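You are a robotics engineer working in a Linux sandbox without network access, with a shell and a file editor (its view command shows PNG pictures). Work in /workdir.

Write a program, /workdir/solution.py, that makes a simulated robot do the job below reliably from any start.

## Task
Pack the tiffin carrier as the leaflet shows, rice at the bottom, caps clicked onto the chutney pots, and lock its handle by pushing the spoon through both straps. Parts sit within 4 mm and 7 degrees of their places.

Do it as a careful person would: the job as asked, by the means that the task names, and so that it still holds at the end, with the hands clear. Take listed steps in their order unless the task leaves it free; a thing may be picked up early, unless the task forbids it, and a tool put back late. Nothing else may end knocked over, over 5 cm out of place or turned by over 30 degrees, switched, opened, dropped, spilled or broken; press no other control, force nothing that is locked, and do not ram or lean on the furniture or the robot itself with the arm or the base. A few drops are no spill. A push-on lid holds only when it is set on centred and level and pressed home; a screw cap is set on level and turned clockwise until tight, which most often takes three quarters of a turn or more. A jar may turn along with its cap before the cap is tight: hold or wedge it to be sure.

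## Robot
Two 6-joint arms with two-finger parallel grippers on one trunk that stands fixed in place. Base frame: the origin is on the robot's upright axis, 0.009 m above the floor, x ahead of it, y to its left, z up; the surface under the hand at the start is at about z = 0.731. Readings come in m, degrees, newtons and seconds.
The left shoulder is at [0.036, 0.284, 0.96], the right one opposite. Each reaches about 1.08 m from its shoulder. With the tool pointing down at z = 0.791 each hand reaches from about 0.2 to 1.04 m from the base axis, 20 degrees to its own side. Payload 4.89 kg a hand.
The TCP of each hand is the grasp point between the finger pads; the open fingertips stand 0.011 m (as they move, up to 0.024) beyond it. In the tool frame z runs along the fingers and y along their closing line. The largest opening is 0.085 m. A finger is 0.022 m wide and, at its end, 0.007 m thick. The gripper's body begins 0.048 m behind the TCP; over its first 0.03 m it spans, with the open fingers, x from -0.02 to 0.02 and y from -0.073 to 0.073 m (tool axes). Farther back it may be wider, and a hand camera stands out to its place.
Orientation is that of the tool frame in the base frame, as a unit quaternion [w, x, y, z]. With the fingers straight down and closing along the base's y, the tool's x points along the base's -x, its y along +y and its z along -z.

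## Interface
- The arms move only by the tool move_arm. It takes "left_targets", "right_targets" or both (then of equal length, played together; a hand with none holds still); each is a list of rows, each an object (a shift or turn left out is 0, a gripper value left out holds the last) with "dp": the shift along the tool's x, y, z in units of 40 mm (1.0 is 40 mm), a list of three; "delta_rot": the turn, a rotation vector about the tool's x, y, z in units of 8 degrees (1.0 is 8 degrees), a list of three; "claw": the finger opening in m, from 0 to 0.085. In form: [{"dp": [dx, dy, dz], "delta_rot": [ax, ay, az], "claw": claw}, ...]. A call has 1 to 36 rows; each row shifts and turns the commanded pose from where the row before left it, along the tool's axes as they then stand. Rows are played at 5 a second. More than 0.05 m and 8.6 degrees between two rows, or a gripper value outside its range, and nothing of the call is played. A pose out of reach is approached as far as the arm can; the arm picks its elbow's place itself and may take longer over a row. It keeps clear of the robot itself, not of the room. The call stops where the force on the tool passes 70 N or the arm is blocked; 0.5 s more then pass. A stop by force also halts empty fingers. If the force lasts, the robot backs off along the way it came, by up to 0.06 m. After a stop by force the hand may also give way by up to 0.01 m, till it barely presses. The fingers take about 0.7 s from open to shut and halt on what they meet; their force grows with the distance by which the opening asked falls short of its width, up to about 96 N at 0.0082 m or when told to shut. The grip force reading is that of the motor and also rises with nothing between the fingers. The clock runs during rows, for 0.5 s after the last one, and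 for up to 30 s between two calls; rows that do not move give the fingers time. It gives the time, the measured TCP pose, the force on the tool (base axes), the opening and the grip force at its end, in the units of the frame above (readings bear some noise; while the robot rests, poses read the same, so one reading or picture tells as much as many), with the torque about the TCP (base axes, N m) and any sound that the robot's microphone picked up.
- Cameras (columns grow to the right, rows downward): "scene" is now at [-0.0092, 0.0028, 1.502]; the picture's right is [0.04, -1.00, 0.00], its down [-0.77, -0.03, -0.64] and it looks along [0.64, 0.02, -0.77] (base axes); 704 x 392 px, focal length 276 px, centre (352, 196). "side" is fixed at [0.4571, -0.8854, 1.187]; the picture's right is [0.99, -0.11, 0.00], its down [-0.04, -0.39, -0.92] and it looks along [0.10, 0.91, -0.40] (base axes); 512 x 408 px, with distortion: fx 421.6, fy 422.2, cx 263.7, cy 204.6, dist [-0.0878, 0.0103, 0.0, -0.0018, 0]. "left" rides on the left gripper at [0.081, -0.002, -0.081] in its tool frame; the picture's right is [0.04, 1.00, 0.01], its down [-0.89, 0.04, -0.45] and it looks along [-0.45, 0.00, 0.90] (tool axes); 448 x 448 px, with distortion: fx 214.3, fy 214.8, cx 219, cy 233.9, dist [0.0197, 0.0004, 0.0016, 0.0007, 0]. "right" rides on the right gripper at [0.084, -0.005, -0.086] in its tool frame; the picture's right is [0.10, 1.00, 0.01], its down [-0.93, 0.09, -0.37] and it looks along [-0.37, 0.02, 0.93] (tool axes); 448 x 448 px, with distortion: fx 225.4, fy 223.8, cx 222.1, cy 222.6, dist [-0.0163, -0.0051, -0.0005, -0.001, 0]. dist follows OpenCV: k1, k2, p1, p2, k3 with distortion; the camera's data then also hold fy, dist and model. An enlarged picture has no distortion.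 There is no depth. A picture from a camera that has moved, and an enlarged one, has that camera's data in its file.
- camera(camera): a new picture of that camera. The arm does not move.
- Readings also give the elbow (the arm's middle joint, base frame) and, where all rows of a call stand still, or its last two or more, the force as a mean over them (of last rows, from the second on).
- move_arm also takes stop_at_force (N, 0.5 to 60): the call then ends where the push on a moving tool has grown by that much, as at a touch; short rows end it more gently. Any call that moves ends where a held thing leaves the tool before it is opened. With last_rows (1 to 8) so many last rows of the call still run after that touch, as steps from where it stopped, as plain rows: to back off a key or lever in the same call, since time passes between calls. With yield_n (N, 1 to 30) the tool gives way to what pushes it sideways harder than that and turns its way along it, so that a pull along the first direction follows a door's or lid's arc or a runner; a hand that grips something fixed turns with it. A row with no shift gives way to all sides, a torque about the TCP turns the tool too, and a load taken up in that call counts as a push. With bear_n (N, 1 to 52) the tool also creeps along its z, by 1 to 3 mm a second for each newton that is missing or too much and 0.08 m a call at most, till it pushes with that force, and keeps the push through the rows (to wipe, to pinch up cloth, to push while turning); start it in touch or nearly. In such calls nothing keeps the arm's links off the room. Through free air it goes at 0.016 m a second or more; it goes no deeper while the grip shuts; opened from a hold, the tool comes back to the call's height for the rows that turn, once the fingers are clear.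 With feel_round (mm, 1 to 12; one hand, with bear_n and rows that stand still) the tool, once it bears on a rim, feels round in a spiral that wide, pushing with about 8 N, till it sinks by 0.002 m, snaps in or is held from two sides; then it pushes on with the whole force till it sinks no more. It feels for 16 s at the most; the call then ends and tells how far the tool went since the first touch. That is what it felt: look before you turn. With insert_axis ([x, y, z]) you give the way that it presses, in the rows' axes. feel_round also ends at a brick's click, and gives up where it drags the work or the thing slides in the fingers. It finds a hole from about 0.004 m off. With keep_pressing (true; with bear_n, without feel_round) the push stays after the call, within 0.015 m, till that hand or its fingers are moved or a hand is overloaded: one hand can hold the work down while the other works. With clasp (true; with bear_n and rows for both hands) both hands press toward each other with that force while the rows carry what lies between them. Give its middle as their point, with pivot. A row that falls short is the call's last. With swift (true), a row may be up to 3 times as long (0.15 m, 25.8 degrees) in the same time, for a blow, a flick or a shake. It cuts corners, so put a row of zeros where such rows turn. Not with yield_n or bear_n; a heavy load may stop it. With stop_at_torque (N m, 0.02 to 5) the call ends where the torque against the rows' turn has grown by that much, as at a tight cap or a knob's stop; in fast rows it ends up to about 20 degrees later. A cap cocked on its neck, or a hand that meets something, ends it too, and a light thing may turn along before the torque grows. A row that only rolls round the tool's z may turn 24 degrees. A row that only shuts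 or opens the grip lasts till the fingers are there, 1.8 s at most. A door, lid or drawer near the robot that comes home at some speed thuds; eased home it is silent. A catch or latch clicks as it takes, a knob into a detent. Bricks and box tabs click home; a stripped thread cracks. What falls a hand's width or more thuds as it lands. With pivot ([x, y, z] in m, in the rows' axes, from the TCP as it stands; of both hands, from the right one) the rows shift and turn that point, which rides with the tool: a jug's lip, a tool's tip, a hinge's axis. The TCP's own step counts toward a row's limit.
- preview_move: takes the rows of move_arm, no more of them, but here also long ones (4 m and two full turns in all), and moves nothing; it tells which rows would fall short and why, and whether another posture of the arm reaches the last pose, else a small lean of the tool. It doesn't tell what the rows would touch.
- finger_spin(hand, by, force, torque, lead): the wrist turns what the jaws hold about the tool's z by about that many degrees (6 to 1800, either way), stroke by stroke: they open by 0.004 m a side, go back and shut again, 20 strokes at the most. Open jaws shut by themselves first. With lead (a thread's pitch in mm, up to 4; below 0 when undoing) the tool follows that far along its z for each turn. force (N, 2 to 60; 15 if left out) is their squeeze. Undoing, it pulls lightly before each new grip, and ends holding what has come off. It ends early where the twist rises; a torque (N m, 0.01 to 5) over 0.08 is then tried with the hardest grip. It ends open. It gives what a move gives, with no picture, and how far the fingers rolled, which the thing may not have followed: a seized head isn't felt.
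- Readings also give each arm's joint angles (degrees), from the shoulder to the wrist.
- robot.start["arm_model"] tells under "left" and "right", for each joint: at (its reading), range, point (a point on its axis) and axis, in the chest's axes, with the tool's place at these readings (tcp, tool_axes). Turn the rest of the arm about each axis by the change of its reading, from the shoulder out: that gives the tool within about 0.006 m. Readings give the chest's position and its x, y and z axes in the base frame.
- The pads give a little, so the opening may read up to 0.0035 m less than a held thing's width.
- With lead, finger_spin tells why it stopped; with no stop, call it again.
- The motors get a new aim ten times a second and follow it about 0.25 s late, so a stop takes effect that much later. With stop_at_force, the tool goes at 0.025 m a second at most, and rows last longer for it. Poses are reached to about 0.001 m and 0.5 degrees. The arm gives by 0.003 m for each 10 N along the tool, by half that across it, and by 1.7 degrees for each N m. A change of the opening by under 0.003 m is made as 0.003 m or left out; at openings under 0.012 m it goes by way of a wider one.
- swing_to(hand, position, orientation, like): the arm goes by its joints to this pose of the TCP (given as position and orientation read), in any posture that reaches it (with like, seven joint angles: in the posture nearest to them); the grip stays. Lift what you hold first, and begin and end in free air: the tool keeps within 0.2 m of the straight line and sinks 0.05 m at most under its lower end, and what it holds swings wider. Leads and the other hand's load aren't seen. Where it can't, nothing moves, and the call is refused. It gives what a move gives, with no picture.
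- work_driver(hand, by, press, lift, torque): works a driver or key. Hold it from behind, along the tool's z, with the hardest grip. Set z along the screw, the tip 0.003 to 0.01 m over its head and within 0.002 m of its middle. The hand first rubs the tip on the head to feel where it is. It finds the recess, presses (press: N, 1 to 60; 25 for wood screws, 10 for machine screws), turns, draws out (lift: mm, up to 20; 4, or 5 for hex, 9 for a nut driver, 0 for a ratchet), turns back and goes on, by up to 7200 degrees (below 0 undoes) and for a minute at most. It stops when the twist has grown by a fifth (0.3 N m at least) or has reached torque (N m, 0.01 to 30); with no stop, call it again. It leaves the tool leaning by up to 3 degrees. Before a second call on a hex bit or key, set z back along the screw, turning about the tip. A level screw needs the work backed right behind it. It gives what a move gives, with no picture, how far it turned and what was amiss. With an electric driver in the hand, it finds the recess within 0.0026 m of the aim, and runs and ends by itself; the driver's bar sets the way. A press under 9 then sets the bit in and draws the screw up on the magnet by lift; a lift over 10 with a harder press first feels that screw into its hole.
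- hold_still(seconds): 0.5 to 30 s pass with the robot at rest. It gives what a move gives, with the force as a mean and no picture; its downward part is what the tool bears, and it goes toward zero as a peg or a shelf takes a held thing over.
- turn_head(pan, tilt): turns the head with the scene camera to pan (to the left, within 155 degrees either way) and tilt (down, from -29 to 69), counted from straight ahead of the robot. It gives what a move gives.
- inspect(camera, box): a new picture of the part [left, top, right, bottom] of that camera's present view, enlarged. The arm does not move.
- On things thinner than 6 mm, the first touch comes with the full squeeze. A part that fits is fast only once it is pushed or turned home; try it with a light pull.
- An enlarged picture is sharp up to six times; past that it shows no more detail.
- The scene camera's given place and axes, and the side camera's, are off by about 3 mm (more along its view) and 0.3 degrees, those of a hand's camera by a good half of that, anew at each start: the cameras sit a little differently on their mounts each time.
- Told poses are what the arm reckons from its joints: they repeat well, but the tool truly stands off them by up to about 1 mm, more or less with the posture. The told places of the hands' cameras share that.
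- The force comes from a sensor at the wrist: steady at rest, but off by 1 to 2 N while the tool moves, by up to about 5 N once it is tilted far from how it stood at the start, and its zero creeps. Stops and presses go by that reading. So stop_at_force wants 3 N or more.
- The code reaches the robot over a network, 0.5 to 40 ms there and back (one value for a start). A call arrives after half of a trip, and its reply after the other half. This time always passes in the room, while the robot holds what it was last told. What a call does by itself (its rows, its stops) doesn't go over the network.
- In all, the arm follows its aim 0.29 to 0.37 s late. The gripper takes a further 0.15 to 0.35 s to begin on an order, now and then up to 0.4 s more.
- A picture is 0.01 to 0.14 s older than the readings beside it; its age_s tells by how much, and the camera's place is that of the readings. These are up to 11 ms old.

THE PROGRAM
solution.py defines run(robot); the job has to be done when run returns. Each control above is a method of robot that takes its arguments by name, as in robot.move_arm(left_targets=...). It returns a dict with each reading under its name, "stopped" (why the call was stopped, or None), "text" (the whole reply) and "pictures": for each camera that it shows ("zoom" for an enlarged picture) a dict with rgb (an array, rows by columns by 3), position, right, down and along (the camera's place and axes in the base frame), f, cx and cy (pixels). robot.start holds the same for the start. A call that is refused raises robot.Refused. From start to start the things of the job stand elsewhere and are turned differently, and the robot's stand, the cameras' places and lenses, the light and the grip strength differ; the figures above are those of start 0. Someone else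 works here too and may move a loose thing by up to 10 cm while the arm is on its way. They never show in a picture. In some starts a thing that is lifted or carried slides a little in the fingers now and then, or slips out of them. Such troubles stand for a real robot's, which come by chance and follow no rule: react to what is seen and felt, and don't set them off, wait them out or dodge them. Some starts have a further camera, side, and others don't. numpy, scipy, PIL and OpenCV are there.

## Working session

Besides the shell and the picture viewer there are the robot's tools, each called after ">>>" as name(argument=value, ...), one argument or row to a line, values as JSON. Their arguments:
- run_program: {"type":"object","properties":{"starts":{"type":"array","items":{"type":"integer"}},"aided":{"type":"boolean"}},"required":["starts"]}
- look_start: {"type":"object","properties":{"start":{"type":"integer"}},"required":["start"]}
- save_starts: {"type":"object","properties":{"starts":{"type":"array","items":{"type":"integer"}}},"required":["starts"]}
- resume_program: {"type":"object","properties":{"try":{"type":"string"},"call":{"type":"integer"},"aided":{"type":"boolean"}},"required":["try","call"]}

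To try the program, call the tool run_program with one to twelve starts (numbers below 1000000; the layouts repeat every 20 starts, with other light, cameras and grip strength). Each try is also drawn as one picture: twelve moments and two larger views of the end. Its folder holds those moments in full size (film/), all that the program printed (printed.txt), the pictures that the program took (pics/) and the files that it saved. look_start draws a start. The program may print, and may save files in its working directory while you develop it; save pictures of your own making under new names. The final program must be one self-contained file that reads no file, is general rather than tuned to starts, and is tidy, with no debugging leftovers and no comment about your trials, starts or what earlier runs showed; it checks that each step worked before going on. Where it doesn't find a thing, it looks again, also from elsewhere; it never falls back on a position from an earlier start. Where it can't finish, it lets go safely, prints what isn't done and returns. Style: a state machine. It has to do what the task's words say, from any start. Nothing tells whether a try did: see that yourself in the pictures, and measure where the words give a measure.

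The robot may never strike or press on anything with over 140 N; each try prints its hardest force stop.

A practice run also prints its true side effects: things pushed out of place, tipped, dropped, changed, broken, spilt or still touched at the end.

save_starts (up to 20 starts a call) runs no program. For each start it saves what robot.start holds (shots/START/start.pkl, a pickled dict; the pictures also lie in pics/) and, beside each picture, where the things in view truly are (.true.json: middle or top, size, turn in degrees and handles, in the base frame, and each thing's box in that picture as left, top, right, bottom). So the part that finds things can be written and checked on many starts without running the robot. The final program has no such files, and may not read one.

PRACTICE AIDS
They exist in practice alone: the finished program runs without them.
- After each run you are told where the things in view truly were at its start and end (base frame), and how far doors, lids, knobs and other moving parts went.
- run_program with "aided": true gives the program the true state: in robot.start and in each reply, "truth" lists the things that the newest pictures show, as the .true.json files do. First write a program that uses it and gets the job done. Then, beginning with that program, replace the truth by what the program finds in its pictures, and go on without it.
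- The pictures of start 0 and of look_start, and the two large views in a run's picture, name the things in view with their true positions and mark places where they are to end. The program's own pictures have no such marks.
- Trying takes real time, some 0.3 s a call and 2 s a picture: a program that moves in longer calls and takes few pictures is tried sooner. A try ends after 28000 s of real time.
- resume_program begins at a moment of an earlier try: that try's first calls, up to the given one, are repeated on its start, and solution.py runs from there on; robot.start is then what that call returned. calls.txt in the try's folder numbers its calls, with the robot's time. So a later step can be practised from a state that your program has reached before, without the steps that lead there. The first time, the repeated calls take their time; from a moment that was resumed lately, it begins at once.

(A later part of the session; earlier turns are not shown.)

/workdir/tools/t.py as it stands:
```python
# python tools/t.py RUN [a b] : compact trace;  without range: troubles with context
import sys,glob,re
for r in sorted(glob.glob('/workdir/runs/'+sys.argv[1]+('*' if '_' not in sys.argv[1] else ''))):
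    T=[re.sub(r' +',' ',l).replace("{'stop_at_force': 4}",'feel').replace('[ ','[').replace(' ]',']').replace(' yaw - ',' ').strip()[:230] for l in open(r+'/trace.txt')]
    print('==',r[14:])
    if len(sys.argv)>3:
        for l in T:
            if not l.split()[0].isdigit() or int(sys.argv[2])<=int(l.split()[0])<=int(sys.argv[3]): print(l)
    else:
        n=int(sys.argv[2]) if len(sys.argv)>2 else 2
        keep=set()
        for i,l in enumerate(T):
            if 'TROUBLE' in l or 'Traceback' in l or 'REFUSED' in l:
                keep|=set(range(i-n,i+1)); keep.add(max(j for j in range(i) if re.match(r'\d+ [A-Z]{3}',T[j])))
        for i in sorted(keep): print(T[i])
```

```bash
cd /workdir && sed -n 1,330p src/i_job.py
```

```text
# ----------------------------------------------------------------------------------------------------- the job

class State(Enum):
    SURVEY = auto()
    CALIBRATE = auto()
    CHOOSE = auto()
    SEARCH = auto()
    LOOK = auto()
    PLAN = auto()
    TAKE = auto()
    HAND_OVER = auto()
    AIM = auto()
    PLACE = auto()
    THREAD = auto()
    SET_ASIDE = auto()
    PRESS = auto()
    CHECK = auto()
    RECOVER = auto()
    FINISH = auto()


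class Grip(Enum):
    GOOD = auto()
    POOR = "it has shifted in the fingers"
    LOST = "it slipped out of the fingers"


SURFACE_GUESS = 740.0
TROUBLES_A_STEP = 12
DODGES = np.r_[circle(0, 0, 1), circle(1.5, 0, 4), circle(2.8, 0, 8)]   # where to try next when a part catches
SPOON_LEGS = (138, 3.5), (24, 20), (0, 3.5)     # how far the spoon has yet to go after each push, and its speed
CALIBRATION_VIEWS = [((0, 0, 1), 270, 0), ((-0.5, 0, 1), 290, 0), ((0, -0.5, 1), 300, -90), ((0.35, 0, 1), 290, -45),
                     ((0, 0.5, 1), 300, 0), ((-0.2, 0, 1), 280, 90), ((0, 0, 1), 430, 45)]


class Packer:
    """The state machine. Each state is the method of its name, which returns the next state or raises Trouble."""

    def __init__(self, robot):
        self.robot = robot
        self.head = Camera(robot, "scene")
        self.arms = [Arm(robot, "left"), Arm(robot, "right")]
        self.arms[1].other, self.arms[0].other = self.arms
        self.bench = None
        self.packed = {}        # the parts in place, by the name of their step
        self.troubles = 0       # in the present step
        self.part = None        # the part at work,
        self.seat = None        # where it is going,
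        self.visit = None       # how the hand gets to it or to its seat,
        self.held = None        # and its pose in the tool frame while it is gripped
        self.way_out = []       # the poses that lead the hand back to the safe height

    def run(self, state=State.SURVEY):
        while state:
            try:
                state = getattr(self, state.name.lower())()
            except (Trouble, self.robot.Refused) as trouble:
                print(f"{self.step.name if self.step else 'end'}: {trouble}")
                self.troubles += 1
                state = state is not State.FINISH and (State.RECOVER if self.troubles < TROUBLES_A_STEP else State.FINISH)
        undone = [step.name for step in STEPS if step.name not in self.packed]
        print("Not done: " + ", ".join(undone) if undone else "The tiffin carrier is packed and locked.")

    # ---- states

    def survey(self):
        """Finds the frame, the leaflet and the loose parts roughly, from afar."""
        for arm in self.arms:
            arm.move(arm.parking)
        for eye, y in product([self.head] + self.arms, (0, 250, -250)):
            sights = [(eye.view(middle, 180), middle, (170, 200)) for middle in lattice((520, 800), y, SURFACE_GUESS)]
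            frame = best_of(find for sight, scale in product(sights, span(0.9, 1.16, 0.02))
                            for find in recognise(FRAME, *sight, scale))
            if frame:
                break
        else:
            raise Trouble("the frame is nowhere to be seen")
        self.bench = bench = Bench(frame.pose, frame.scale)
        behind = bench.board @ (0, -170, 0)
        leaflet = best_of(recognise(LEAFLET, self.head.view(behind, 230), behind, (100, 170), 1.0))
        bench.parts.append(Part(LEAFLET, leaflet.pose if leaflet else Pose(behind), loose=False))
        self.move_in()
        bench.notice(self.head_sights())
        return State.CALIBRATE

    def calibrate(self):
        """Learns how each hand's camera sits, and the size of the parts, from views round a tin."""
        bench, scales, frame_views = self.bench, [], []
        for arm in self.arms:
            self.use(arm)
            tins = [part for part in bench.loose() if part.kind in TINS]
            if not tins:
                raise Trouble("no tin is to be seen")
            tin = min(tins, key=lambda part: apart(part.pose.p, arm.shoulder))
            views = [self.views(self.middle(tin), 95, [direction], distance, yaw)[0]
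                     for direction, distance, yaw in CALIBRATION_VIEWS]
            found = measure_mount(views, tin.pose, bench.scale)
            if found.quality < 0.5:
                raise Trouble(f"the views of the {arm.name} camera don't agree")
            arm.camera.correction = arm.camera.correction @ found.correction
            scales.append(found.scale)
            bench.anchor(Pose((*bench.board.p[:2], found.pose.p[2]), bench.board.axes), np.mean(scales))
            frame_views += self.stereo(Part(FRAME, bench.board.raised(60)), 130)
        found = measure(FRAME, frame_views, bench.board, bench.scale, 30)
        if found.quality < 0.4:
            raise Trouble("the frame isn't where it seemed to be")
        bench.anchor(found.pose, bench.scale)
        self.move_in()
        self.packed["frame"] = bench.frame
        return State.CHOOSE

    def choose(self):
        if not self.step:
            return State.FINISH
        parts = self.bench.loose(self.step.kind)
        if not parts:
            return State.SEARCH
        self.part = min(parts, key=lambda part: (not self.bench.in_carrier(part.pose.p), part.tries))
        self.part.tries += 1
        return State.LOOK

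    def search(self):
        """Looks for a missing part from afar, then from close by: all over the bench, and on top of other parts."""
        bench, kind = self.bench, self.step.kind
        self.travel(self.arm.parking)
        bench.notice(self.head_sights())
        for sight in self.sweep(bench.board @ lattice((400, 150, -150, -400), (-150, 30, 210), 0), (140, 170)):
            bench.notice([sight])
            if kind is HANDLE:
                bench.notice_stray(TOPPLED_HANDLE, sight)
        tops = [part.pose.p + 10 * UP for part in bench.loose() if part.kind in TIERS and kind is not IDLI]
        for sight in self.sweep([np.r_[bench.board.p[:2], self.true_seat().p[2] + 5], *tops], (70, 90)):
            bench.notice_stray(kind, sight)
        if not bench.loose(kind):
            raise Trouble("it is nowhere to be seen")
        return State.CHOOSE

    def look(self):
        """Measures the part and its neighbours."""
        bench, part = self.bench, self.part
        self.use(self.arms[bool(bench.aside(part.pose.p) < 0) or part.kind is SPOON])
        if part.kind.small and bench.in_carrier(part.pose.p):
            self.look_into_carrier()
        views = self.stereo(part, part.kind.radius / 2 + 100)
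        bench.notice([(view, np.r_[part.pose.p[:2], bench.board.p[2]], (120, 120)) for view in views])
        if part not in bench.parts:
            close_by = (other for other in bench.loose(part.kind.proper) if apart(other.pose.p, part.pose.p) < 80)
            self.part = part = next(close_by, part)
        for other in bench.loose():
            if apart(other.pose.p, part.pose.p) < other.kind.radius / 2 + part.kind.radius / 2 + 85:
                if bench.in_carrier(other.pose.p):
                    guess = other.pose.raised(self.true_seat().p[2] - other.pose.p[2])
                    found = measure(other.kind.on_any_ground, views, guess, bench.scale, seated=True)
                else:
                    found = measure(other.kind, views, other.pose, bench.scale)
                likely = other is part or abs(found.pose.p[2] - other.pose.p[2]) < 16
                likely = likely and bench.vacant(found.pose.p, other) and not mistaken(other.kind, views, found)
                if found.quality > 0.45 and likely:
                    other.pose = found.pose
                elif other is part:
                    bench.parts.remove(part)
        if part not in bench.parts:
            raise Trouble("it isn't where it was last seen")
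        part.kind = as_it_lies(part.kind, views, part.pose, bench)
        return self.accept() if self.sits_right() and not part.kind.lie else State.PLAN

    def plan(self):
        """Chooses hand and grip, or both hands for a tin. What no grip gets to its seat goes to a free spot first."""
        bench, part = self.bench, self.part
        pairs = [self.arms, self.arms[::-1]] if part.kind in TINS else []
        singles = [(arm, None) for arm in self.arms if arm.side * bench.aside(part.pose.p) > -200]
        for self.seat, teams in product([self.true_seat()] + bench.free_spots(part), (pairs, singles)):
            visits = {arm: visit for arm, helper in teams if (visit := plan_take(arm, bench, part, self.seat, helper))}
            if visits:
                self.use(min(visits, key=lambda arm: visits[arm].cost + 0.15 * (arm is not self.arm)))
                self.visit = visits[self.arm]
                return State.TAKE
        raise Trouble("no hand can get at it")

    def take(self):
        arm, part, hold, scale = self.arm, self.part, HOLDS[self.part.kind], self.bench.scale
        grip = part.pose.inverse() @ self.visit.goal
        part.grasps += (self.visit.goal,)
        opening = hold.width * scale + OPEN_TO_TAKE
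        for helper, offset in self.visit.helpers.items():
            arm.join(helper, offset, self.visit.top, opening)
        self.approach(self.visit, opening)
        view = arm.view(self.middle(part), part.kind.radius * scale + 15)
        found = fit(part.kind, [view], part.pose, scale, (1, 1, 1, 0, 0, 0.5 * bool(part.kind.period)))
        if found.quality < 0.4:
            raise Trouble("it has moved")
        part.pose = found.pose
        if part.kind is SPOON:
            self.bench.rests = self.bench.rests or part.pose
        goal = part.pose @ grip
        arm.settle(goal.moved(0.7 * LIFT))
        if arm.feel(goal.raised(-hold.dip), 4, speed=12, near=3 + hold.dip) > 3 + hold.dip:
            raise Trouble("the fingers met something")
        self.close_on(arm, hold)
        error = arm.pose.inverse() @ goal
        self.held = turn(y=error.rotation[1]).moved(error.p * (1, 0, 1)) @ grip.inverse()
        if part.kind is SPOON and part.pose.p[2] > self.bench.board.p[2] + TIN_HEIGHT:
            self.way_out = [pose.moved(part.pose.axes[:, 0] * SPOON_STROKE * scale) for pose in (goal, self.way_out[1])]
        if arm.feel(self.way_out[0], 9 if part.kind in TINS else 5, speed=25):
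            self.let_go(OPEN_TO_TAKE)
            self.way_out = [aloft(arm, self.bench, arm.goal)]
            raise Trouble("it doesn't come free")
        self.way_out.pop(0)
        self.measure_load()
        self.withdraw()
        if part.kind.lie:
            return State.HAND_OVER
        return State.AIM if self.bench.in_carrier(self.seat.p) else State.SET_ASIDE

    def hand_over(self):
        """Passes a part that was picked up as it had fallen to the other hand, which takes it the right way up."""
        giver, taker, part, scale = self.arm, self.arm.other, self.part, self.bench.scale
        visit, hold = plan_hand_over(giver, self.bench, part, self.held.inverse()), HOLDS[part.kind.proper]
        if not visit:
            return State.SET_ASIDE
        grip = self.held.inverse() @ visit.helpers[taker]
        ways = {giver: way_to_meeting(giver, visit.goal), taker: way_to_meeting(taker, visit.goal @ self.held @ grip)}
        giver.move(ways[giver][0], speed=100)
        self.way_out = ways[giver][::-1]
        giver.move(*ways[giver], visit.goal, speed=100, rest=2)
        self.measure_load()
        taker.move(ways[taker][0], opening=hold.width * scale + OPEN_TO_TAKE)
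        try:
            goal = giver.pose @ self.held @ grip
            taker.move(*ways[taker], rest=2)
            taker.settle(goal @ shift(z=-35))
            if taker.feel(goal, 4, speed=12, near=3) > 3:
                raise Trouble("the other hand's fingers met something")
            self.close_on(taker, hold)
            held = taker.pose.inverse() @ giver.pose @ self.held @ part.kind.lie.scaled(scale)
            self.let_go(5)
            self.arm, self.held, part.kind, self.way_out = taker, held, part.kind.proper, ways[taker][::-1]
        finally:
            idle = self.arm.other
            idle.move(*ways[idle][::-1], speed=60)
            idle.travel(idle.parking)
        self.withdraw()
        self.measure_load()
        return State.AIM

    def aim(self):
        """Measures the seat with the hand turned as it will be there, so that the camera's errors cancel."""
        arm, bench = self.arm, self.bench
        if not self.find_way_in():
            return State.SET_ASIDE
        base = self.packed[self.step.base]
        base = Part(STRAPS, base.pose) if self.part.kind is HANDLE else base
        tool = Pose(axes=self.visit.goal.axes)
        ahead, views = np.arcsin(tool.axes[2, 0]) / (5 if self.part.kind is SPOON else 2) + 0.05, []
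        for side in (0.25, -0.25):
            back = tool @ unit(np.array([np.sin(ahead), side, -np.cos(ahead)]))
            pose = tool.moved(self.middle(base) + 200 * back) @ Pose(-arm.camera.mount.p)
            pose = pose.moved(back * (aloft(arm, bench, pose, self.load).p[2] - pose.p[2]) / back[2])
            self.travel(arm.drawn_in(aloft(arm, bench, pose, self.load)), rest=2)
            views.append(arm.view(self.middle(base), 125 if base.kind is FRAME else base.kind.radius * 1.2 + 20))
        self.measure_load()
        self.remeasure(base, views)
        if not self.find_way_in():
            return State.SET_ASIDE
        return State.THREAD if self.part.kind is SPOON else State.PLACE

    def place(self):
        arm, hold = self.arm, HOLDS[self.part.kind]
        self.approach(self.visit)
        arm.settle(self.visit.hover)
        self.land(self.visit, hold)
        self.part.pose = self.visit.rest.levelled()
        self.let_go(hold.play)
        self.withdraw()
        return State.CHECK

    def thread(self):
        """Pushes the spoon through one strap after the other, lined up before each with the head's camera."""
        arm, seat, scale = self.arm, self.seat, self.bench.scale
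        self.approach(self.visit)
        neck, misses = shift(x=58 * scale), 0
        for _ in range(30):
            to_go = self.measure_spoon()
            if abs(to_go) < 1.3:
                self.part.pose = seat
                self.let_go(HOLDS[SPOON].play)
                self.withdraw()
                return State.CHECK
            aside, up, _ = DODGES[misses % len(DODGES)] / 2.7
            aim = seat @ neck @ turn(0, up, aside) @ neck.inverse() @ self.held.inverse()
            stop, speed = next(leg for leg in SPOON_LEGS if leg[0] < max(to_go - 5, 1))
            back = scale * seat.axes[:, 0]
            arm.settle(aim.moved(to_go * back))
            self.way_out[0] = aim.moved(SPOON_STROKE * back)
            if not arm.try_move(aim.moved(stop * back), speed=speed, stop_at_force=3):
                arm.move(arm.goal.moved(5 * back), speed=20, rest=2)
                misses += 1
        raise Trouble("it doesn't go through the straps")

    def set_aside(self):
        self.put_down()
        raise Trouble("it was set aside for a better grip")

    def check(self):
        """Looks whether the part sits where the leaflet has it."""
        part, scale = self.part, self.bench.scale
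        views = self.look_into_carrier() if part.kind.small else self.close_ups(part)
        if part.kind is SPOON:
            self.remeasure(self.packed["handle"], views)
        found = measure(part.kind.on_any_ground, views, self.true_seat(), scale, 12, twist=6, seated=True)
        if found.quality < 0.4 or mistaken(part.kind, views, found):
            raise Trouble("it isn't to be seen in its place")
        part.pose = found.pose
        if not self.sits_right():
            raise Trouble("it doesn't sit right")
        return self.accept()

    def press(self):
        """Presses a cap with the fingertips, harder and harder, until it clicks."""
        for arm in sorted(self.arms, key=lambda arm: arm is not self.arm):
            if visit := plan_press(arm, self.bench, self.part):
                break
        else:
            raise Trouble("no hand can press it")
        self.use(arm)
        self.approach(visit, 0)
        arm.feel(visit.goal.raised(-4), 3, speed=7, near=8)
```

```bash
cd /workdir && sed -n 331,602p src/i_job.py
```

```text
        for force in (20, 35, 52):
            if not self.clicked:
                arm.play([{}] * 10, bear_n=force)
        arm.catch_up()
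        if not self.clicked:
            raise Trouble("it didn't click")
        self.tick_off()
        self.withdraw()
        self.look_into_carrier()
        return State.CHOOSE

    def recover(self):
        """Brings the hand back to the safe height, and goes on with the part or looks for it anew."""
        grip = self.get_clear()
        if not self.packed:
            return State.SURVEY
        if not self.held:
            return State.CHOOSE
        if grip is Grip.GOOD and self.troubles % 3:
            return State.HAND_OVER if self.part.kind.lie else State.AIM
        return State.SET_ASIDE

    def finish(self):
        """Sets down what is still held, and takes the hand away."""
        self.get_clear()
        if self.held:
            self.put_down()
        self.travel(self.arm.parking)

    # ---- what is being done

    @property
    def step(self):
        """The next step. A part that already lies in the carrier goes to the nearest of its kind's free seats."""
        undone, part = [step for step in STEPS if step.name not in self.packed], self.part
        if undone and part and part.loose and part.kind is undone[0].kind and self.bench.in_carrier(part.pose.p):
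            return min((step for step in undone if step.kind is part.kind),
                       key=lambda step: apart(self.true_seat(step).p, part.pose.p))
        return undone[0] if undone else None

    @property
    def load(self):
        return self.held @ (self.bench.scale * self.part.kind.solid)

    def middle(self, part):
        return part.pose @ (UP * part.kind.level * self.bench.scale)

    def true_seat(self, step=None):
        step = step or self.step
        return self.packed[step.base].pose.levelled() @ step.seat.scaled(self.bench.scale)

    @property
    def clicked(self):
        return any(arm.clicked for arm in self.arms)

    def sits_right(self):
        if self.part.kind is CAP and self.clicked and self.bench.in_carrier(self.part.pose.p):
            return True
        error = self.true_seat().inverse() @ self.part.pose
        lean = 7 if self.part.kind.small else 1 if self.part.kind in TIERS and self.troubles < 4 else 2
        return np.linalg.norm(error.p) < 4 and error.tilt < lean

    def accept(self):
        return State.PRESS if self.part.kind is CAP else self.tick_off()

    def find_way_in(self):
        self.seat = self.true_seat()
        self.visit = plan_release(self.arm, self.bench, self.part, self.seat, self.held.inverse())
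        return self.visit

    def tick_off(self):
        self.part.loose = False
        self.packed[self.step.name] = self.part
        self.troubles = 0
        for arm in self.arms:
            arm.clicked = False
        return State.CHOOSE

    # ---- seeing

    def head_sights(self):
        middles = self.bench.board @ lattice((370, 0, -370), (-130, 170), 0)
        return [(self.head.view(middle, 180), middle, (170, 210)) for middle in middles]

    def sweep(self, places, extent):
        """Sights of one place after the other, as long as the part that is due is missing."""
        for place in places:
            if not self.bench.loose(self.step.kind):
                self.use(self.arms[bool(self.bench.aside(place) < 0)])
                yield self.views(place, extent[1] + 30, [UP], 400)[0], place, extent

    def views(self, point, radius, directions, distance=300, yaw=None):
        views = []
        for pose in vantages(self.arm, self.bench, point, directions, distance, yaw):
            self.travel(pose, rest=2)
            views.append(self.arm.view(point, radius))
        return views

    def stereo(self, part, radius, spread=0.28):
        """Two views from above, past the carrier's sides; after each trouble from somewhat elsewhere."""
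        point, board = self.middle(part), self.bench.board
        outward = board.axes[:, 0] if self.bench.in_carrier(point) else point - board.p
        outward = part.pose.axes[:, 0] if part.kind.proper is SPOON else outward
        change = (0, 25, -25)[self.troubles % 3]
        across = turn(z=change) @ (spread * unit(np.cross(UP, outward)))
        return self.views(point, radius, [UP + across, UP - across], 260, self.arm.yaw(self.arm.goal) + 2 * change)

    def close_ups(self, part):
        return self.stereo(part, part.kind.radius * self.bench.scale + 15, spread=0.2 if part.kind.small or part.kind in TINS else 0.28)

    def look_into_carrier(self):
        """Views of the top tin, which is measured anew in them."""
        tin = [part for part in self.packed.values() if part.kind in TINS][-1]
        views = self.close_ups(tin)
        self.remeasure(tin, views)
        return views

    def remeasure(self, part, views):
        """Brings a part of the carrier, and what lies in it, up to date: the stack shifts a little as it grows."""
        scale, frame = self.bench.scale, self.bench.frame
        kind = SEATED_HANDLE if part.kind is HANDLE else part.kind.on_any_ground
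        guesses = [part.pose]
        if kind is not STRAPS:
            guesses.append(triangulate(kind, views, part.pose, scale, 12, height_known=True))
        slack = 3, 3, {FRAME: 0, STRAPS: 0, SEATED_HANDLE: 0.2}.get(kind, 3), 0, 0, 1.5 * bool(kind.period)
        found = refit(kind, views, guesses, scale, slack)
        if found.quality < 0.3:
            raise Trouble(f"the {part.kind.name} isn't to be seen in its place")
        for content in self.bench.contents(part):
            content.pose = found.pose @ part.pose.inverse() @ content.pose
        part.pose = found.pose
        if kind in TINS:
            centred = Pose((*part.pose.p[:2], frame.pose.p[2]), part.pose.axes)
            found = refit(STRAPS, views, [frame.pose, centred], scale, (2, 1, 0, 0, 0, 1))
        if kind in (*TINS, STRAPS) and found.quality > 0.5:
            frame.pose = found.pose

    def judge_grip(self):
        """Sees how the part sits in the fingers, if it still does. The grip on soft food is too light to go by."""
        arm, kind, scale = self.arm, self.part.kind, self.bench.scale
        view = arm.view(arm.pose @ self.held @ (UP * kind.level * scale), 1.3 * kind.radius * scale + 5)
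        found = measure_held(kind, [view], arm.pose, self.held, scale, len(arm.team))
        if found.quality > 0.58:
            self.held = arm.pose.inverse() @ found.pose
        if not (found.quality > 0.45 and HOLDS[kind].soft or arm.pinches()):
            return Grip.LOST
        return Grip.GOOD if found.quality > 0.3 and arm.spans(HOLDS[kind].width * scale) else Grip.POOR

    def measure_spoon(self):
        """Sees how the spoon lies against the handle; returns how far it has yet to go."""
        arm, scale = self.arm, self.bench.scale
        if not arm.pinches():
            raise Trouble(Grip.LOST.value)
        view = self.head.view(self.seat @ (70, 0, 0), 115)
        found = sight_spoon(view, self.packed["handle"].pose, arm.pose @ self.held, scale)
        held = arm.pose.inverse() @ found.pose
        if found.quality > 0.45 and np.linalg.norm(held @ (BOWL_AT * scale, 0, 0) - PADS.p) < 20:
            self.held = held
        return (self.seat.inverse() @ arm.pose @ self.held).p[0] / scale

    def measure_load(self):
        if (grip := self.judge_grip()) is not Grip.GOOD:
            raise Trouble(grip.value)

    # ---- moving

    def move_in(self):
        """Tells the arms where the bench is, and parks them beside the carrier."""
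        board = self.bench.board
        for arm in self.arms:
            beside, arm.neighbour = board @ lattice((330 * arm.side, -330 * arm.side), board.p[0] - 420, 440)
            arm.board, arm.parking = board, down().moved(beside)
            arm.move(arm.parking)

    def use(self, arm):
        if arm is not self.arm:
            self.travel(self.arm.parking)
            self.arm = arm

    def travel(self, pose, **options):
        self.arm.travel(pose, 140 if self.held else 200, **options)

    def approach(self, visit, opening=None):
        self.travel(visit.top, opening=opening)
        self.way_out = [visit.top]
        self.arm.move(visit.hover, speed=100, rest=2)
        self.way_out = [visit.hover, visit.top]

    def withdraw(self):
        while self.way_out:
            self.arm.move(self.way_out[0], speed=50 if len(self.way_out) > 1 else 120)
            self.way_out.pop(0)
        if not self.held:
            self.arm.part_ways()

    def close_on(self, arm, hold):
        """Closes in two goes, as fast fingers dent.

        Jaws that are sent a millimetre past their first touch press hard, so soft food is felt for in small steps.
        """
        width = hold.width * self.bench.scale
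        for tighter in 0.2 * self.part.slips + 0.35 * np.arange(10 if hold.soft else 1):
            opening = width - hold.squeeze - tighter
            if width > 12:
                arm.claw(max(opening + 3.2, width + 1.3 - tighter))
            arm.claw(opening)
            if arm.pinches() and arm.spans(width):
                return
        arm.claw(width + OPEN_TO_TAKE)
        raise Trouble("the fingers didn't get hold of it")

    def let_go(self, play):
        """Opens no wider than need be, so that the pads guide what drops."""
        self.held = None
        for wider in (0, 3):
            self.arm.claw(HOLDS[self.part.kind].width * self.bench.scale + play + wider)
            if self.arm.squeeze < 1.2:
                break

    def land(self, visit, hold):
        """Feels the way into the seat, making up for what the part slides in the fingers.

        Where the part catches on an edge, it tries again a little to the side.
        """
        arm, back = self.arm, unit(visit.way)
        across = unit(np.cross(back, (1, 0, 0)))
        dodges = DODGES @ [across, np.cross(back, across), back]
        aim, load, misses = visit.goal, self.load, 0
        for _ in dodges:
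            self.measure_load()
            if np.linalg.norm(self.load - load, axis=1).max() > 2:
                aim, load, misses = visit.rest @ self.held.inverse(), self.load, 0
                if np.linalg.norm((aim.inverse() @ visit.goal).rotation) > 4:
                    raise Trouble("it has turned in the fingers")
            goal = aim.moved(dodges[misses])
            arm.move(goal.moved(back * (back @ (arm.goal.p - goal.p))), speed=20)
            short = arm.feel(goal.moved(-hold.beyond * back), 4, speed=7, near=hold.near + hold.beyond) - hold.beyond
            if hold.beyond and not arm.touched:
                raise Trouble("it finds nothing to rest on")
            if short < hold.near + min(misses, 5) * (self.part.kind in TINS):   # a tin that sags touches down early
                return
            arm.move(goal.moved((short + 3) * back), speed=20, rest=2)
            misses += 1
        raise Trouble("it doesn't go into its place")

    def put_down(self):
        """Sets the part on a free spot, feeling all the way down, as it may hang lower than it should."""
        arm, bench, part = self.arm, self.bench, self.part
        visit = plan_put_down(arm, bench, part, self.held)
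        self.travel(visit.top)
        self.way_out = [visit.top]
        if not arm.feel(visit.goal.raised(20), 4, speed=25):
            arm.feel(visit.goal.raised(-HOLDS[part.kind].beyond), 4, speed=7, near=12)
        part.pose = visit.rest.levelled()
        self.let_go(HOLDS[part.kind].play)
        self.withdraw()

    def get_clear(self):
        """Withdraws the hand, and tells how it holds the part, if it held it."""
        grip = self.held and self.judge_grip()
        if grip is Grip.LOST:
            fallen = (self.arm.pose @ self.held).levelled()
            level = self.true_seat() if self.bench.in_carrier(fallen.p) else self.bench.board
            self.part.pose = fallen.raised(level.p[2] - fallen.p[2])
            self.part.slips += 1
            self.let_go(HOLDS[self.part.kind].play)
        self.withdraw()
        return grip


def run(robot):
    Packer(robot).run()
```

```bash
cd /workdir && cat tools/ed.py && cat src/h_plan.py
```

```text
def sub(f,*pairs):
    import glob
    f=glob.glob('/workdir/src/'+f+'*')[0] if '/' not in f else f
    s=open(f).read()
    for a,b in zip(pairs[::2],pairs[1::2]):
        assert s.count(a)==1,(s.count(a),a)
        s=s.replace(a,b)
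    open(f,'w').write(s)
def block(f,start,end,new):
    import glob
    f=glob.glob('/workdir/src/'+f+'*')[0] if '/' not in f else f
    s=open(f).read(); assert s.count(start)==1,(s.count(start),start)
    i=s.index(start); j=s.index(end,i+1) if end else len(s)
    open(f,'w').write(s[:i]+new+s[j:])


# ---------------------------------------------------------------------------------------------------- planning

@dataclass
class Hold:
    """How the parts of a kind are gripped and set down."""
    points: list            # the places between the pads, the best first; the fingers close along their y
    width: float
    squeeze: float          # how much less than the width the fingers are told
    bite: float             # how far the fingertips pass the point
    below: float            # how far below the point a corner of a fingertip may reach
    pitches: tuple          # the leans of the hand that will do, the best first
    near: float = 3.0       # how far short of the seat it may come to rest and count as in
    drop: float = 0.0       # how far above the seat soft food is let go
    play: float = 10.0      # how far the fingers open to let go
    leans: tuple = (0,)     # the leans with which the part may be let go
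    rises: tuple = (0, 3)   # how much higher it may be gripped where the fingertips lack room
    dip: float = 0.0        # how far the fingertips feel on for the ground under a flat part

    @property
    def soft(self):
        return self.drop > 0

    @property
    def beyond(self):
        """How far past the seat the hand feels for it."""
        return 0 if self.soft else 8

    def depth(self, pitch, scale):
        """The bite that a lean leaves."""
        lean = np.radians(abs(pitch))
        return min(self.bite * scale, (self.below * scale - 11 * np.sin(lean)) / np.cos(lean))

    def grip(self, point, pitch, scale):
        return point @ down(0, pitch) @ shift(z=self.depth(pitch, scale) - finger_reach(self.width * scale))

    def grips(self, scale):
        """Each (cost, tool pose in the part's frame)."""
        for rise, (rank, point), pitch in product(self.rises, enumerate(self.points), self.pitches):
            shallow = rise + self.bite * scale - self.depth(pitch, scale)
            cost = 0.15 * shallow + 0.04 * (rank // 2) + 0.004 * abs(pitch - self.pitches[0])
            yield cost, self.grip(point.scaled(scale).raised(rise), pitch, scale)

    def best_grip(self, scale):
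        return next(self.grips(scale))[1]

    def opposite_grips(self, grip, scale):
        """Where a second hand, leaning out of the way, can take a tin's rim; in the first hand's frame."""
        point = turn(z=180) @ grip @ down()
        point = point.raised(TIN_HEIGHT * scale - point.p[2])
        return [grip.inverse() @ self.grip(point @ turn(z=yaw), pitch, scale)
                for yaw, pitch in product((0, 180), (31, -31, 36, -36))]


RIM_POINTS = [turn(z=yaw) @ shift(0, y, TIN_HEIGHT) for yaw in (0, 25, -25) for y in (61.3, -61.3)]
STEM_POINTS = [shift(x, 0, 4) @ turn(z=yaw) for x in (15, 0, -15, -30) for yaw in (0, 180)]
STEM_HOLD = Hold(STEM_POINTS, 8.5, 4, 0, 0, (0,), dip=8)
CAP_HOLD = Hold([shift(z=8.5)], 48.8, 2.5, 6, 6, (0, 8, -8, 16, -16), near=2.7, play=3.5)
HOLDS = {
    RICE_TIN: Hold(RIM_POINTS, 3.5, 10, 13.2, 13.2, (0,), near=8),
    QUARTERED_TIN: Hold(RIM_POINTS, 3.5, 10, 17, 17, (0,), near=2.8),
    GREEN_TIN: Hold(RIM_POINTS, 3.5, 10, 17, 17, (0,), near=2.8),
    IDLI: Hold([shift(z=11.5)], 45.9, 1.5, 10, 10, (0, 12, -12, 22, -22),
               near=5, drop=1.5, play=1.6, leans=(0, 12, -12)),
    POT: Hold([shift(z=21)], 43, 2.2, 8, 9.5, (0, 8, -8, 16, -16), near=4.5, play=3.5),
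    CAP: CAP_HOLD,
    LADDU: Hold([shift(z=15.5)], 31.5, 0.25, 9, 13, (0, 10, -10, 20, -20, 30, -30),
                near=5, drop=1.5, play=2.85, leans=(0, 10, -10)),
    LID: Hold([shift(z=16)], 47.3, 6, 4.8, 4.8, (0, 8, -8), near=2),
    HANDLE: Hold([shift(10, 0, 48)], 16.8, 9, 9, 20, (45, 55, 35), near=8),
    SPOON: Hold([shift(77.5, 0, 7.3)], 28.6, 29, 9, 14, (52, 46, 40), near=4, rises=(0, 4)),
    UPTURNED_CAP: CAP_HOLD,
    UPTURNED_HANDLE: Hold([shift(z=2)], 24.5, 6, 9, 9, (0,)),
    TOPPLED_HANDLE: Hold([shift(z=18) @ turn(z=yaw) for yaw in (0, 180)], 4.8, 9, 10, 10, (0,)),
    FLAT_SPOON: STEM_HOLD,
    UPTURNED_SPOON: STEM_HOLD,
}


@dataclass
class Step:
    """A line of the leaflet: a part, the earlier step whose part carries it, and its seat on that part."""
    name: str
    kind: Kind
    base: str
    seat: Pose


STEPS = [
    Step("rice tin", RICE_TIN, "frame", shift(z=FRAME_FLOOR)),
    Step("quartered tin", QUARTERED_TIN, "rice tin", shift(z=TIN_PITCH)),
    *(Step(f"idli {n}", IDLI, "quartered tin", turn(z=135 + 90 * n) @ shift(36.5, 0, TIN_FLOOR)) for n in (1, 2, 3, 4)),
    Step("green tin", GREEN_TIN, "quartered tin", shift(z=TIN_PITCH)),
    *(Step(f"pot {n}", POT, "green tin", shift(0, y, TIN_FLOOR)) for n, y in ((1, -31.5), (2, 31.5))),
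    *(Step(f"cap {n}", CAP, f"pot {n}", shift(z=22.2)) for n in (1, 2)),
    *(Step(f"laddu {n}", LADDU, "green tin", shift(x, 0, TIN_FLOOR)) for n, x in ((1, 38.7), (2, -38.7))),
    Step("lid", LID, "green tin", shift(z=TIN_HEIGHT - 3.4)),
    Step("handle", HANDLE, "frame", shift(z=HANDLE_SEAT)),
    Step("spoon", SPOON, "handle", shift(-17, 0, 4.3) @ turn(z=180)),
]


LIFT, OPEN_TO_TAKE, SPOON_STROKE = 45 * UP, 10.0, 166.0
SURROUNDS = {IDLI: DIVIDER_TOP, LADDU: LINER_TOP}   # what the fingertips have to stay above in the tins


@dataclass
class Visit:
    """A way for the hand to a goal: freely from the top down to the hover, by feel from there on."""
    cost: float
    goal: Pose
    way: np.ndarray         # from the goal to the hover
    rest: Pose = None       # where the part then is
    top: Pose = None
    helpers: dict = None    # the arm that goes along

    @property
    def hover(self):
        return self.goal.moved(self.way)


def cheapest(choices):
    return min((choice for choice in choices if choice and choice.cost < np.inf), key=attrgetter("cost"), default=None)


def aloft(arm, bench, tool, load=None):
    """The pose raised until hand and load are at the safe height, with room for the load to sag.

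    Where the reach is short, that room is given up and the hand leans towards the shoulder.
    """
    load = np.zeros((1, 3)) if load is None else load
    low = min(lowest_point(tool, 10), (tool @ load)[:, 2].min())
    axis = unit(np.cross(UP, arm.shoulder - tool.p))
    for lean, sag in [(0, 8), (0, 4)] + [(lean, lean) for lean in range(0, 16, 3)]:
        dip = np.linalg.norm(load, axis=1).max() * np.sin(np.radians(sag))
        pose = Pose(tool.p, turn(*lean * axis).axes @ tool.axes).raised(max(bench.safe_height + dip - low, 0))
        if arm.reaches(pose):
            break
    return pose


def risk(arm, obstacles, path, opening):
    """A cost that grows as a hand comes near things, and is infinite where it would touch one."""
    gaps = np.min([clearances(obstacles, tool, opening) for pose in path for tool in arm.hands(pose).values()], axis=0)
    return np.inf if gaps.min(initial=20) < 1 else np.exp(-gaps / 4).sum()


def safest(arm, bench, part, visits, opening, load=None):
    """The visit that costs least once its risk and the wrist's turn are counted in, if any can be made."""
    twist = arm.posture(arm.goal)[1]
    visits = [replace(visit, cost=visit.cost + 0.0004 * abs(arm.posture(visit.goal)[1] - twist), helpers=arm.helpers)
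              for visit in visits if arm.reaches(visit.goal) and arm.reaches(visit.hover)]
    obstacles = visits and bench.obstacles(visits[0].goal.p, 350 if arm.helpers else 220, part)
    bounds = [visit.cost + risk(arm, obstacles, [visit.goal], opening) for visit in visits]
    best = None
    for index in np.argsort(bounds):
        if bounds[index] >= (best.cost - 0.01 if best else np.inf):
            break
        visit = visits[index]
        top = aloft(arm, bench, visit.hover, load)
        if arm.reaches(top):
            path = arm.steps(top, visit.hover, 150) + arm.steps(visit.hover, visit.goal, 90)
            best = cheapest([best, replace(visit, cost=visit.cost + risk(arm, obstacles, path, opening), top=top)])
    return best


def ways_in(bench, kind, seat, goal):
    """The ways from a goal to its hover that suit a kind of part."""
    if not bench.in_carrier(seat.p):
        return [LIFT]
    if kind is SPOON:
        return [seat.axes[:, 0] * SPOON_STROKE * bench.scale]
    if not kind.small:
        return [bench.frame.pose @ (UP * (STRAP_TOP * bench.scale + 8)) - seat.p]
    height = (30 if kind is CAP else 50) * bench.scale
    return [UP * height] + [unit(UP - goal.axes[:, 2]) * height] * (kind is IDLI)


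def plan_release(arm, bench, part, seat, grip, kind=None):
    """The safest way to set a part on a seat, given the tool's pose in the part's frame."""
    kind, hold, scale = kind or part.kind, HOLDS[kind or part.kind], bench.scale
    pivot, visits, inside = Pose(3 * UP, grip.axes), [], bench.in_carrier(seat.p)
    floor = scale * (SURROUNDS.get(kind, -np.inf) - TIN_FLOOR) if inside else bench.board.p[2] - seat.p[2]
    for lean in hold.leans:
        leant = pivot @ turn(y=lean) @ pivot.inverse()
        height = max(0.15 * abs(lean) + hold.drop, floor + 2.2 - lowest_point(leant @ grip, hold.width * scale))
        for yaw in range(0, 360, kind.period if (inside or kind is SPOON) and kind.period else 15):
            rest = seat.raised(height) @ turn(z=yaw) @ leant
            visits += [Visit(0.006 * abs(lean) + 0.02 * max(height, 0), rest @ grip, way, rest) for way in ways_in(bench, kind, seat, rest @ grip)]
    return safest(arm, bench, part, visits, hold.width * scale + hold.play, grip.inverse() @ (scale * kind.solid))


def plan_put_down(arm, bench, part, held):
    """The way to a free spot. If none is clear, the hand stays turned as it is and has to go by feel."""
    spots = bench.free_spots(part)
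    for spot in spots:
        if visit := plan_release(arm, bench, part, spot, held.inverse()):
            return visit
    goal = arm.drawn_in(arm.goal.moved(spots[0].p - (arm.goal @ held).p))
    return Visit(0, goal, LIFT, goal @ held, arm.drawn_in(goal.raised(arm.goal.p[2] - goal.p[2])))


MEETING_TURNS = [turn(*lean) @ down(yaw) for angle in (25, 45, 70, 90) for lean in circle(angle, 0, 36)
                 for yaw in range(0, 360, 30)]


def plan_hand_over(arm, bench, part, grip):
    """Where in mid-air the other hand can best take a fallen part from this one, by the grip that its seat needs."""
    kind, scale, other = part.kind.proper, bench.scale, arm.other
    upright, proper_grip = grip.inverse() @ part.kind.lie.scaled(scale), HOLDS[kind].best_grip(scale)
    giver, opening = gripper_points(HOLDS[part.kind].width * scale + 5), HOLDS[kind].width * scale + OPEN_TO_TAKE
    offsets = [upright @ turn(z=yaw) @ proper_grip for yaw in range(0, 360, kind.period or 15)]
    risks = {offset: risk(other, [giver], [offset, offset @ shift(z=-30)], opening) for offset in offsets}
    place, visits = (arm.parking.p + other.parking.p) / 2 + (110, 0, 0), []
    for offset, meeting in product(sorted(risks, key=risks.get)[:2], MEETING_TURNS):
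        tool = meeting.moved(place)
        hands = (arm, tool), (other, tool @ offset)
        if all(hand.side * (pose @ hand.wrist - place)[1] > 60 for hand, pose in hands):
            lowest = min(place[2] - kind.radius * scale, *(hand.lowest(pose) - 30 for hand, pose in hands))
            cost = risks[offset] + 0.03 * sum(hand.strain(pose) for hand, pose in hands)
            visits.append(Visit(cost, tool.raised(bench.safe_height - lowest), LIFT, helpers={other: offset}))
    return cheapest(visits)


def way_to_meeting(arm, tool):
    """The poses on the way to a steep lean: the hand first turns, then leans, then comes forward."""
    back = tool @ shift(z=-90)
    return [down(arm.yaw(tool)).moved(back.p), back]


def alike(tool, other):
    return np.linalg.norm(tool.p - other.p) < 5 and abs(tool.axes[:, 1] @ other.axes[:, 1]) > 0.94


def plan_take(arm, bench, part, seat, helper=None):
    """The safest way to take a part so that it can then be set on a seat. Grasps that failed before cost more."""
    kind, hold, scale = part.kind, HOLDS[part.kind], bench.scale
    if kind.lie and not plan_release(arm.other, bench, part, seat, HOLDS[kind.proper].best_grip(scale), kind.proper):
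        return None
    best, floor, width = None, min(bench.table, bench.solid(part)[:, 2].min()), hold.width * scale
    for cost, grip in hold.grips(scale):
        goals = [part.pose @ turn(z=yaw) @ grip for yaw in range(0, 360, kind.period or 15)]
        visits = [Visit(cost + 0.2 * sum(alike(goal, tried) for tried in part.grasps), goal, LIFT)
                  for goal in goals if lowest_point(goal, width) > floor + 1]
        teams = [arm.helped_by({helper: offset}) for offset in hold.opposite_grips(grip, scale)] if helper else [arm]
        for team in teams if not best or cost < best.cost else ():
            take = safest(team, bench, part, visits, width + OPEN_TO_TAKE, grip.inverse() @ (scale * kind.solid))
            if not take or take is not cheapest([best, take]):
                continue
            release = plan_hand_over(arm, bench, part, grip) if kind.lie else plan_release(team, bench, part, seat, grip)
            if release and team.turns_as_one(take.goal, release.goal):
                best = cheapest([best, replace(take, cost=take.cost + release.cost)])
    return best


def plan_press(arm, bench, cap):
    """The safest way to bring the shut fingertips, or their lower edge if the hand leans, onto a cap's middle."""
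    top = cap.pose.levelled().raised(11 * bench.scale)
    visits = [Visit(0.02 * abs(pitch), top @ down(yaw, pitch) @ shift(11 * np.sign(pitch), 0, -finger_reach(0)), 20 * UP)
              for yaw, pitch in product(range(0, 360, 15), (0, 10, -10))]
    return safest(arm, bench, cap, visits, 0)


SWINGS = sorted(range(-165, 181, 15), key=abs)


def vantages(arm, bench, point, directions, distance=300, yaw=None):
    """Poses from which an arm's camera sees a point, leaning the directions towards the arm as far as need be."""
    inward = unit((arm.parking.p - point) * (1, 1, 0))
    leaflets = [bench.solid(part) for part in bench.parts if part.kind is LEAFLET]
    yaw = arm.yaw(arm.goal) if yaw is None else yaw

    def free(pose):
        return (arm.reaches(pose) and lowest_point(pose, 10) > bench.safe_height
                and clearances(leaflets, pose, WIDE_OPEN).min(initial=20) >= 20)

    for lean in np.arange(0, 1.5, 0.15):
        poses, last = [], yaw
        for direction in np.array(directions):
            pose = next(filter(free, (arm.viewpoint(point, direction + lean * inward, distance + further, last + change)
                                      for further in (0, 40, 90) for change in SWINGS)), None)
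            if not pose:
                break
            poses, last = poses + [pose], arm.yaw(pose)
        else:
            return poses
    raise Trouble(f"the {arm.name} camera can't get a view of that place")
```

```bash
cd /workdir && python tools/t.py 049_start149 | tail -60; python tools/t.py 049_start120 | tail -60
```

```text
== 049_start149
103 TAKE quartered tin right
109 r claw 0.0 [589.9 -296.6 807.7] F [0.7, -0.2, 0.1] w 4.1 g 63.1
110 r {'stop_at_force': 9} [590.6 -297.2 851.6] F [-0.3, -0.5, -0.1] w 0.0 g 54.1 stopped in row 10 (right hand): the held thing left the tool; the commanded pose is now the measured one
110 !! TROUBLE it slipped
629 THREAD spoon
722 r feel [792.6 -143. 933.6] F [0.1, -0.1, 0.1] w 29.2 g 66.5 TOUCH
723 r {'stop_at_force': 3} [792.7 -144.3 933.6] F [-0.1, 0.9, 0.7] w 29.2 g 66.4
723 !! TROUBLE it doesn't go through the straps
726 SET_ASIDE spoon
730 r feel [599.6 -96.3 779.] F [-0.2, 0.8, 2.0] w 29.2 g 66.9 TOUCH
731 r claw 40.6 [599.5 -96.4 778.7] F [-0.3, 0.5, 1.2] w 40.3 g 0.0
732 !! TROUBLE it was set aside for a better grip
== 049_start120
73 SET_ASIDE rice tin
79 l [476.4 248.8 1003.8] F [-0.1, 0.0, -0.3] w 14.0 g 0.2
79 r [597.9 242.1 1005.6] F [-0.6, -0.5, 0.2] w 14.0 g 0.1
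82 !! TROUBLE it was set aside for a better grip
86 TAKE rice tin left
93 r [599.7 244.5 848.] F [-0.5, -0.8, 0.1] w 14.0 g 0.1
94 #8 take rice tin q 0.27 [538. 250.9 742.7] d [-0.3 -0.2 -0.1] yaw 92.7 tilt 0.0 | err [-2. -64.1 1.2] yaw -1.3 tilt* 0
94 !! TROUBLE it has moved
479 CHECK cap 1
483 #108 remeasure straps q 0.52 [696.9 32.2 743.8] d [-0.7 0.7 0.] yaw 94.0 tilt 0.0
483 #109 check cap q 0.81 [731. 36.5 858.1] d [-0.6 0.1 5.2] yaw 93.8 tilt 0.0 | err [0. 0.5 0.6] tilt* 0
483 !! TROUBLE it doesn't sit right
537 CHECK cap 2
541 #122 remeasure straps q 0.51 [697.2 32. 743.8] d [-0.6 0.4 -0.] yaw 93.9 tilt 0.0
541 #123 check cap q 0.89 [668.9 31.8 857.3] d [0.3 0.4 4.3] yaw 93.8 tilt 0.0 | err [0.9 -0.2 -0.2] tilt* 0
541 !! TROUBLE it doesn't sit right
```

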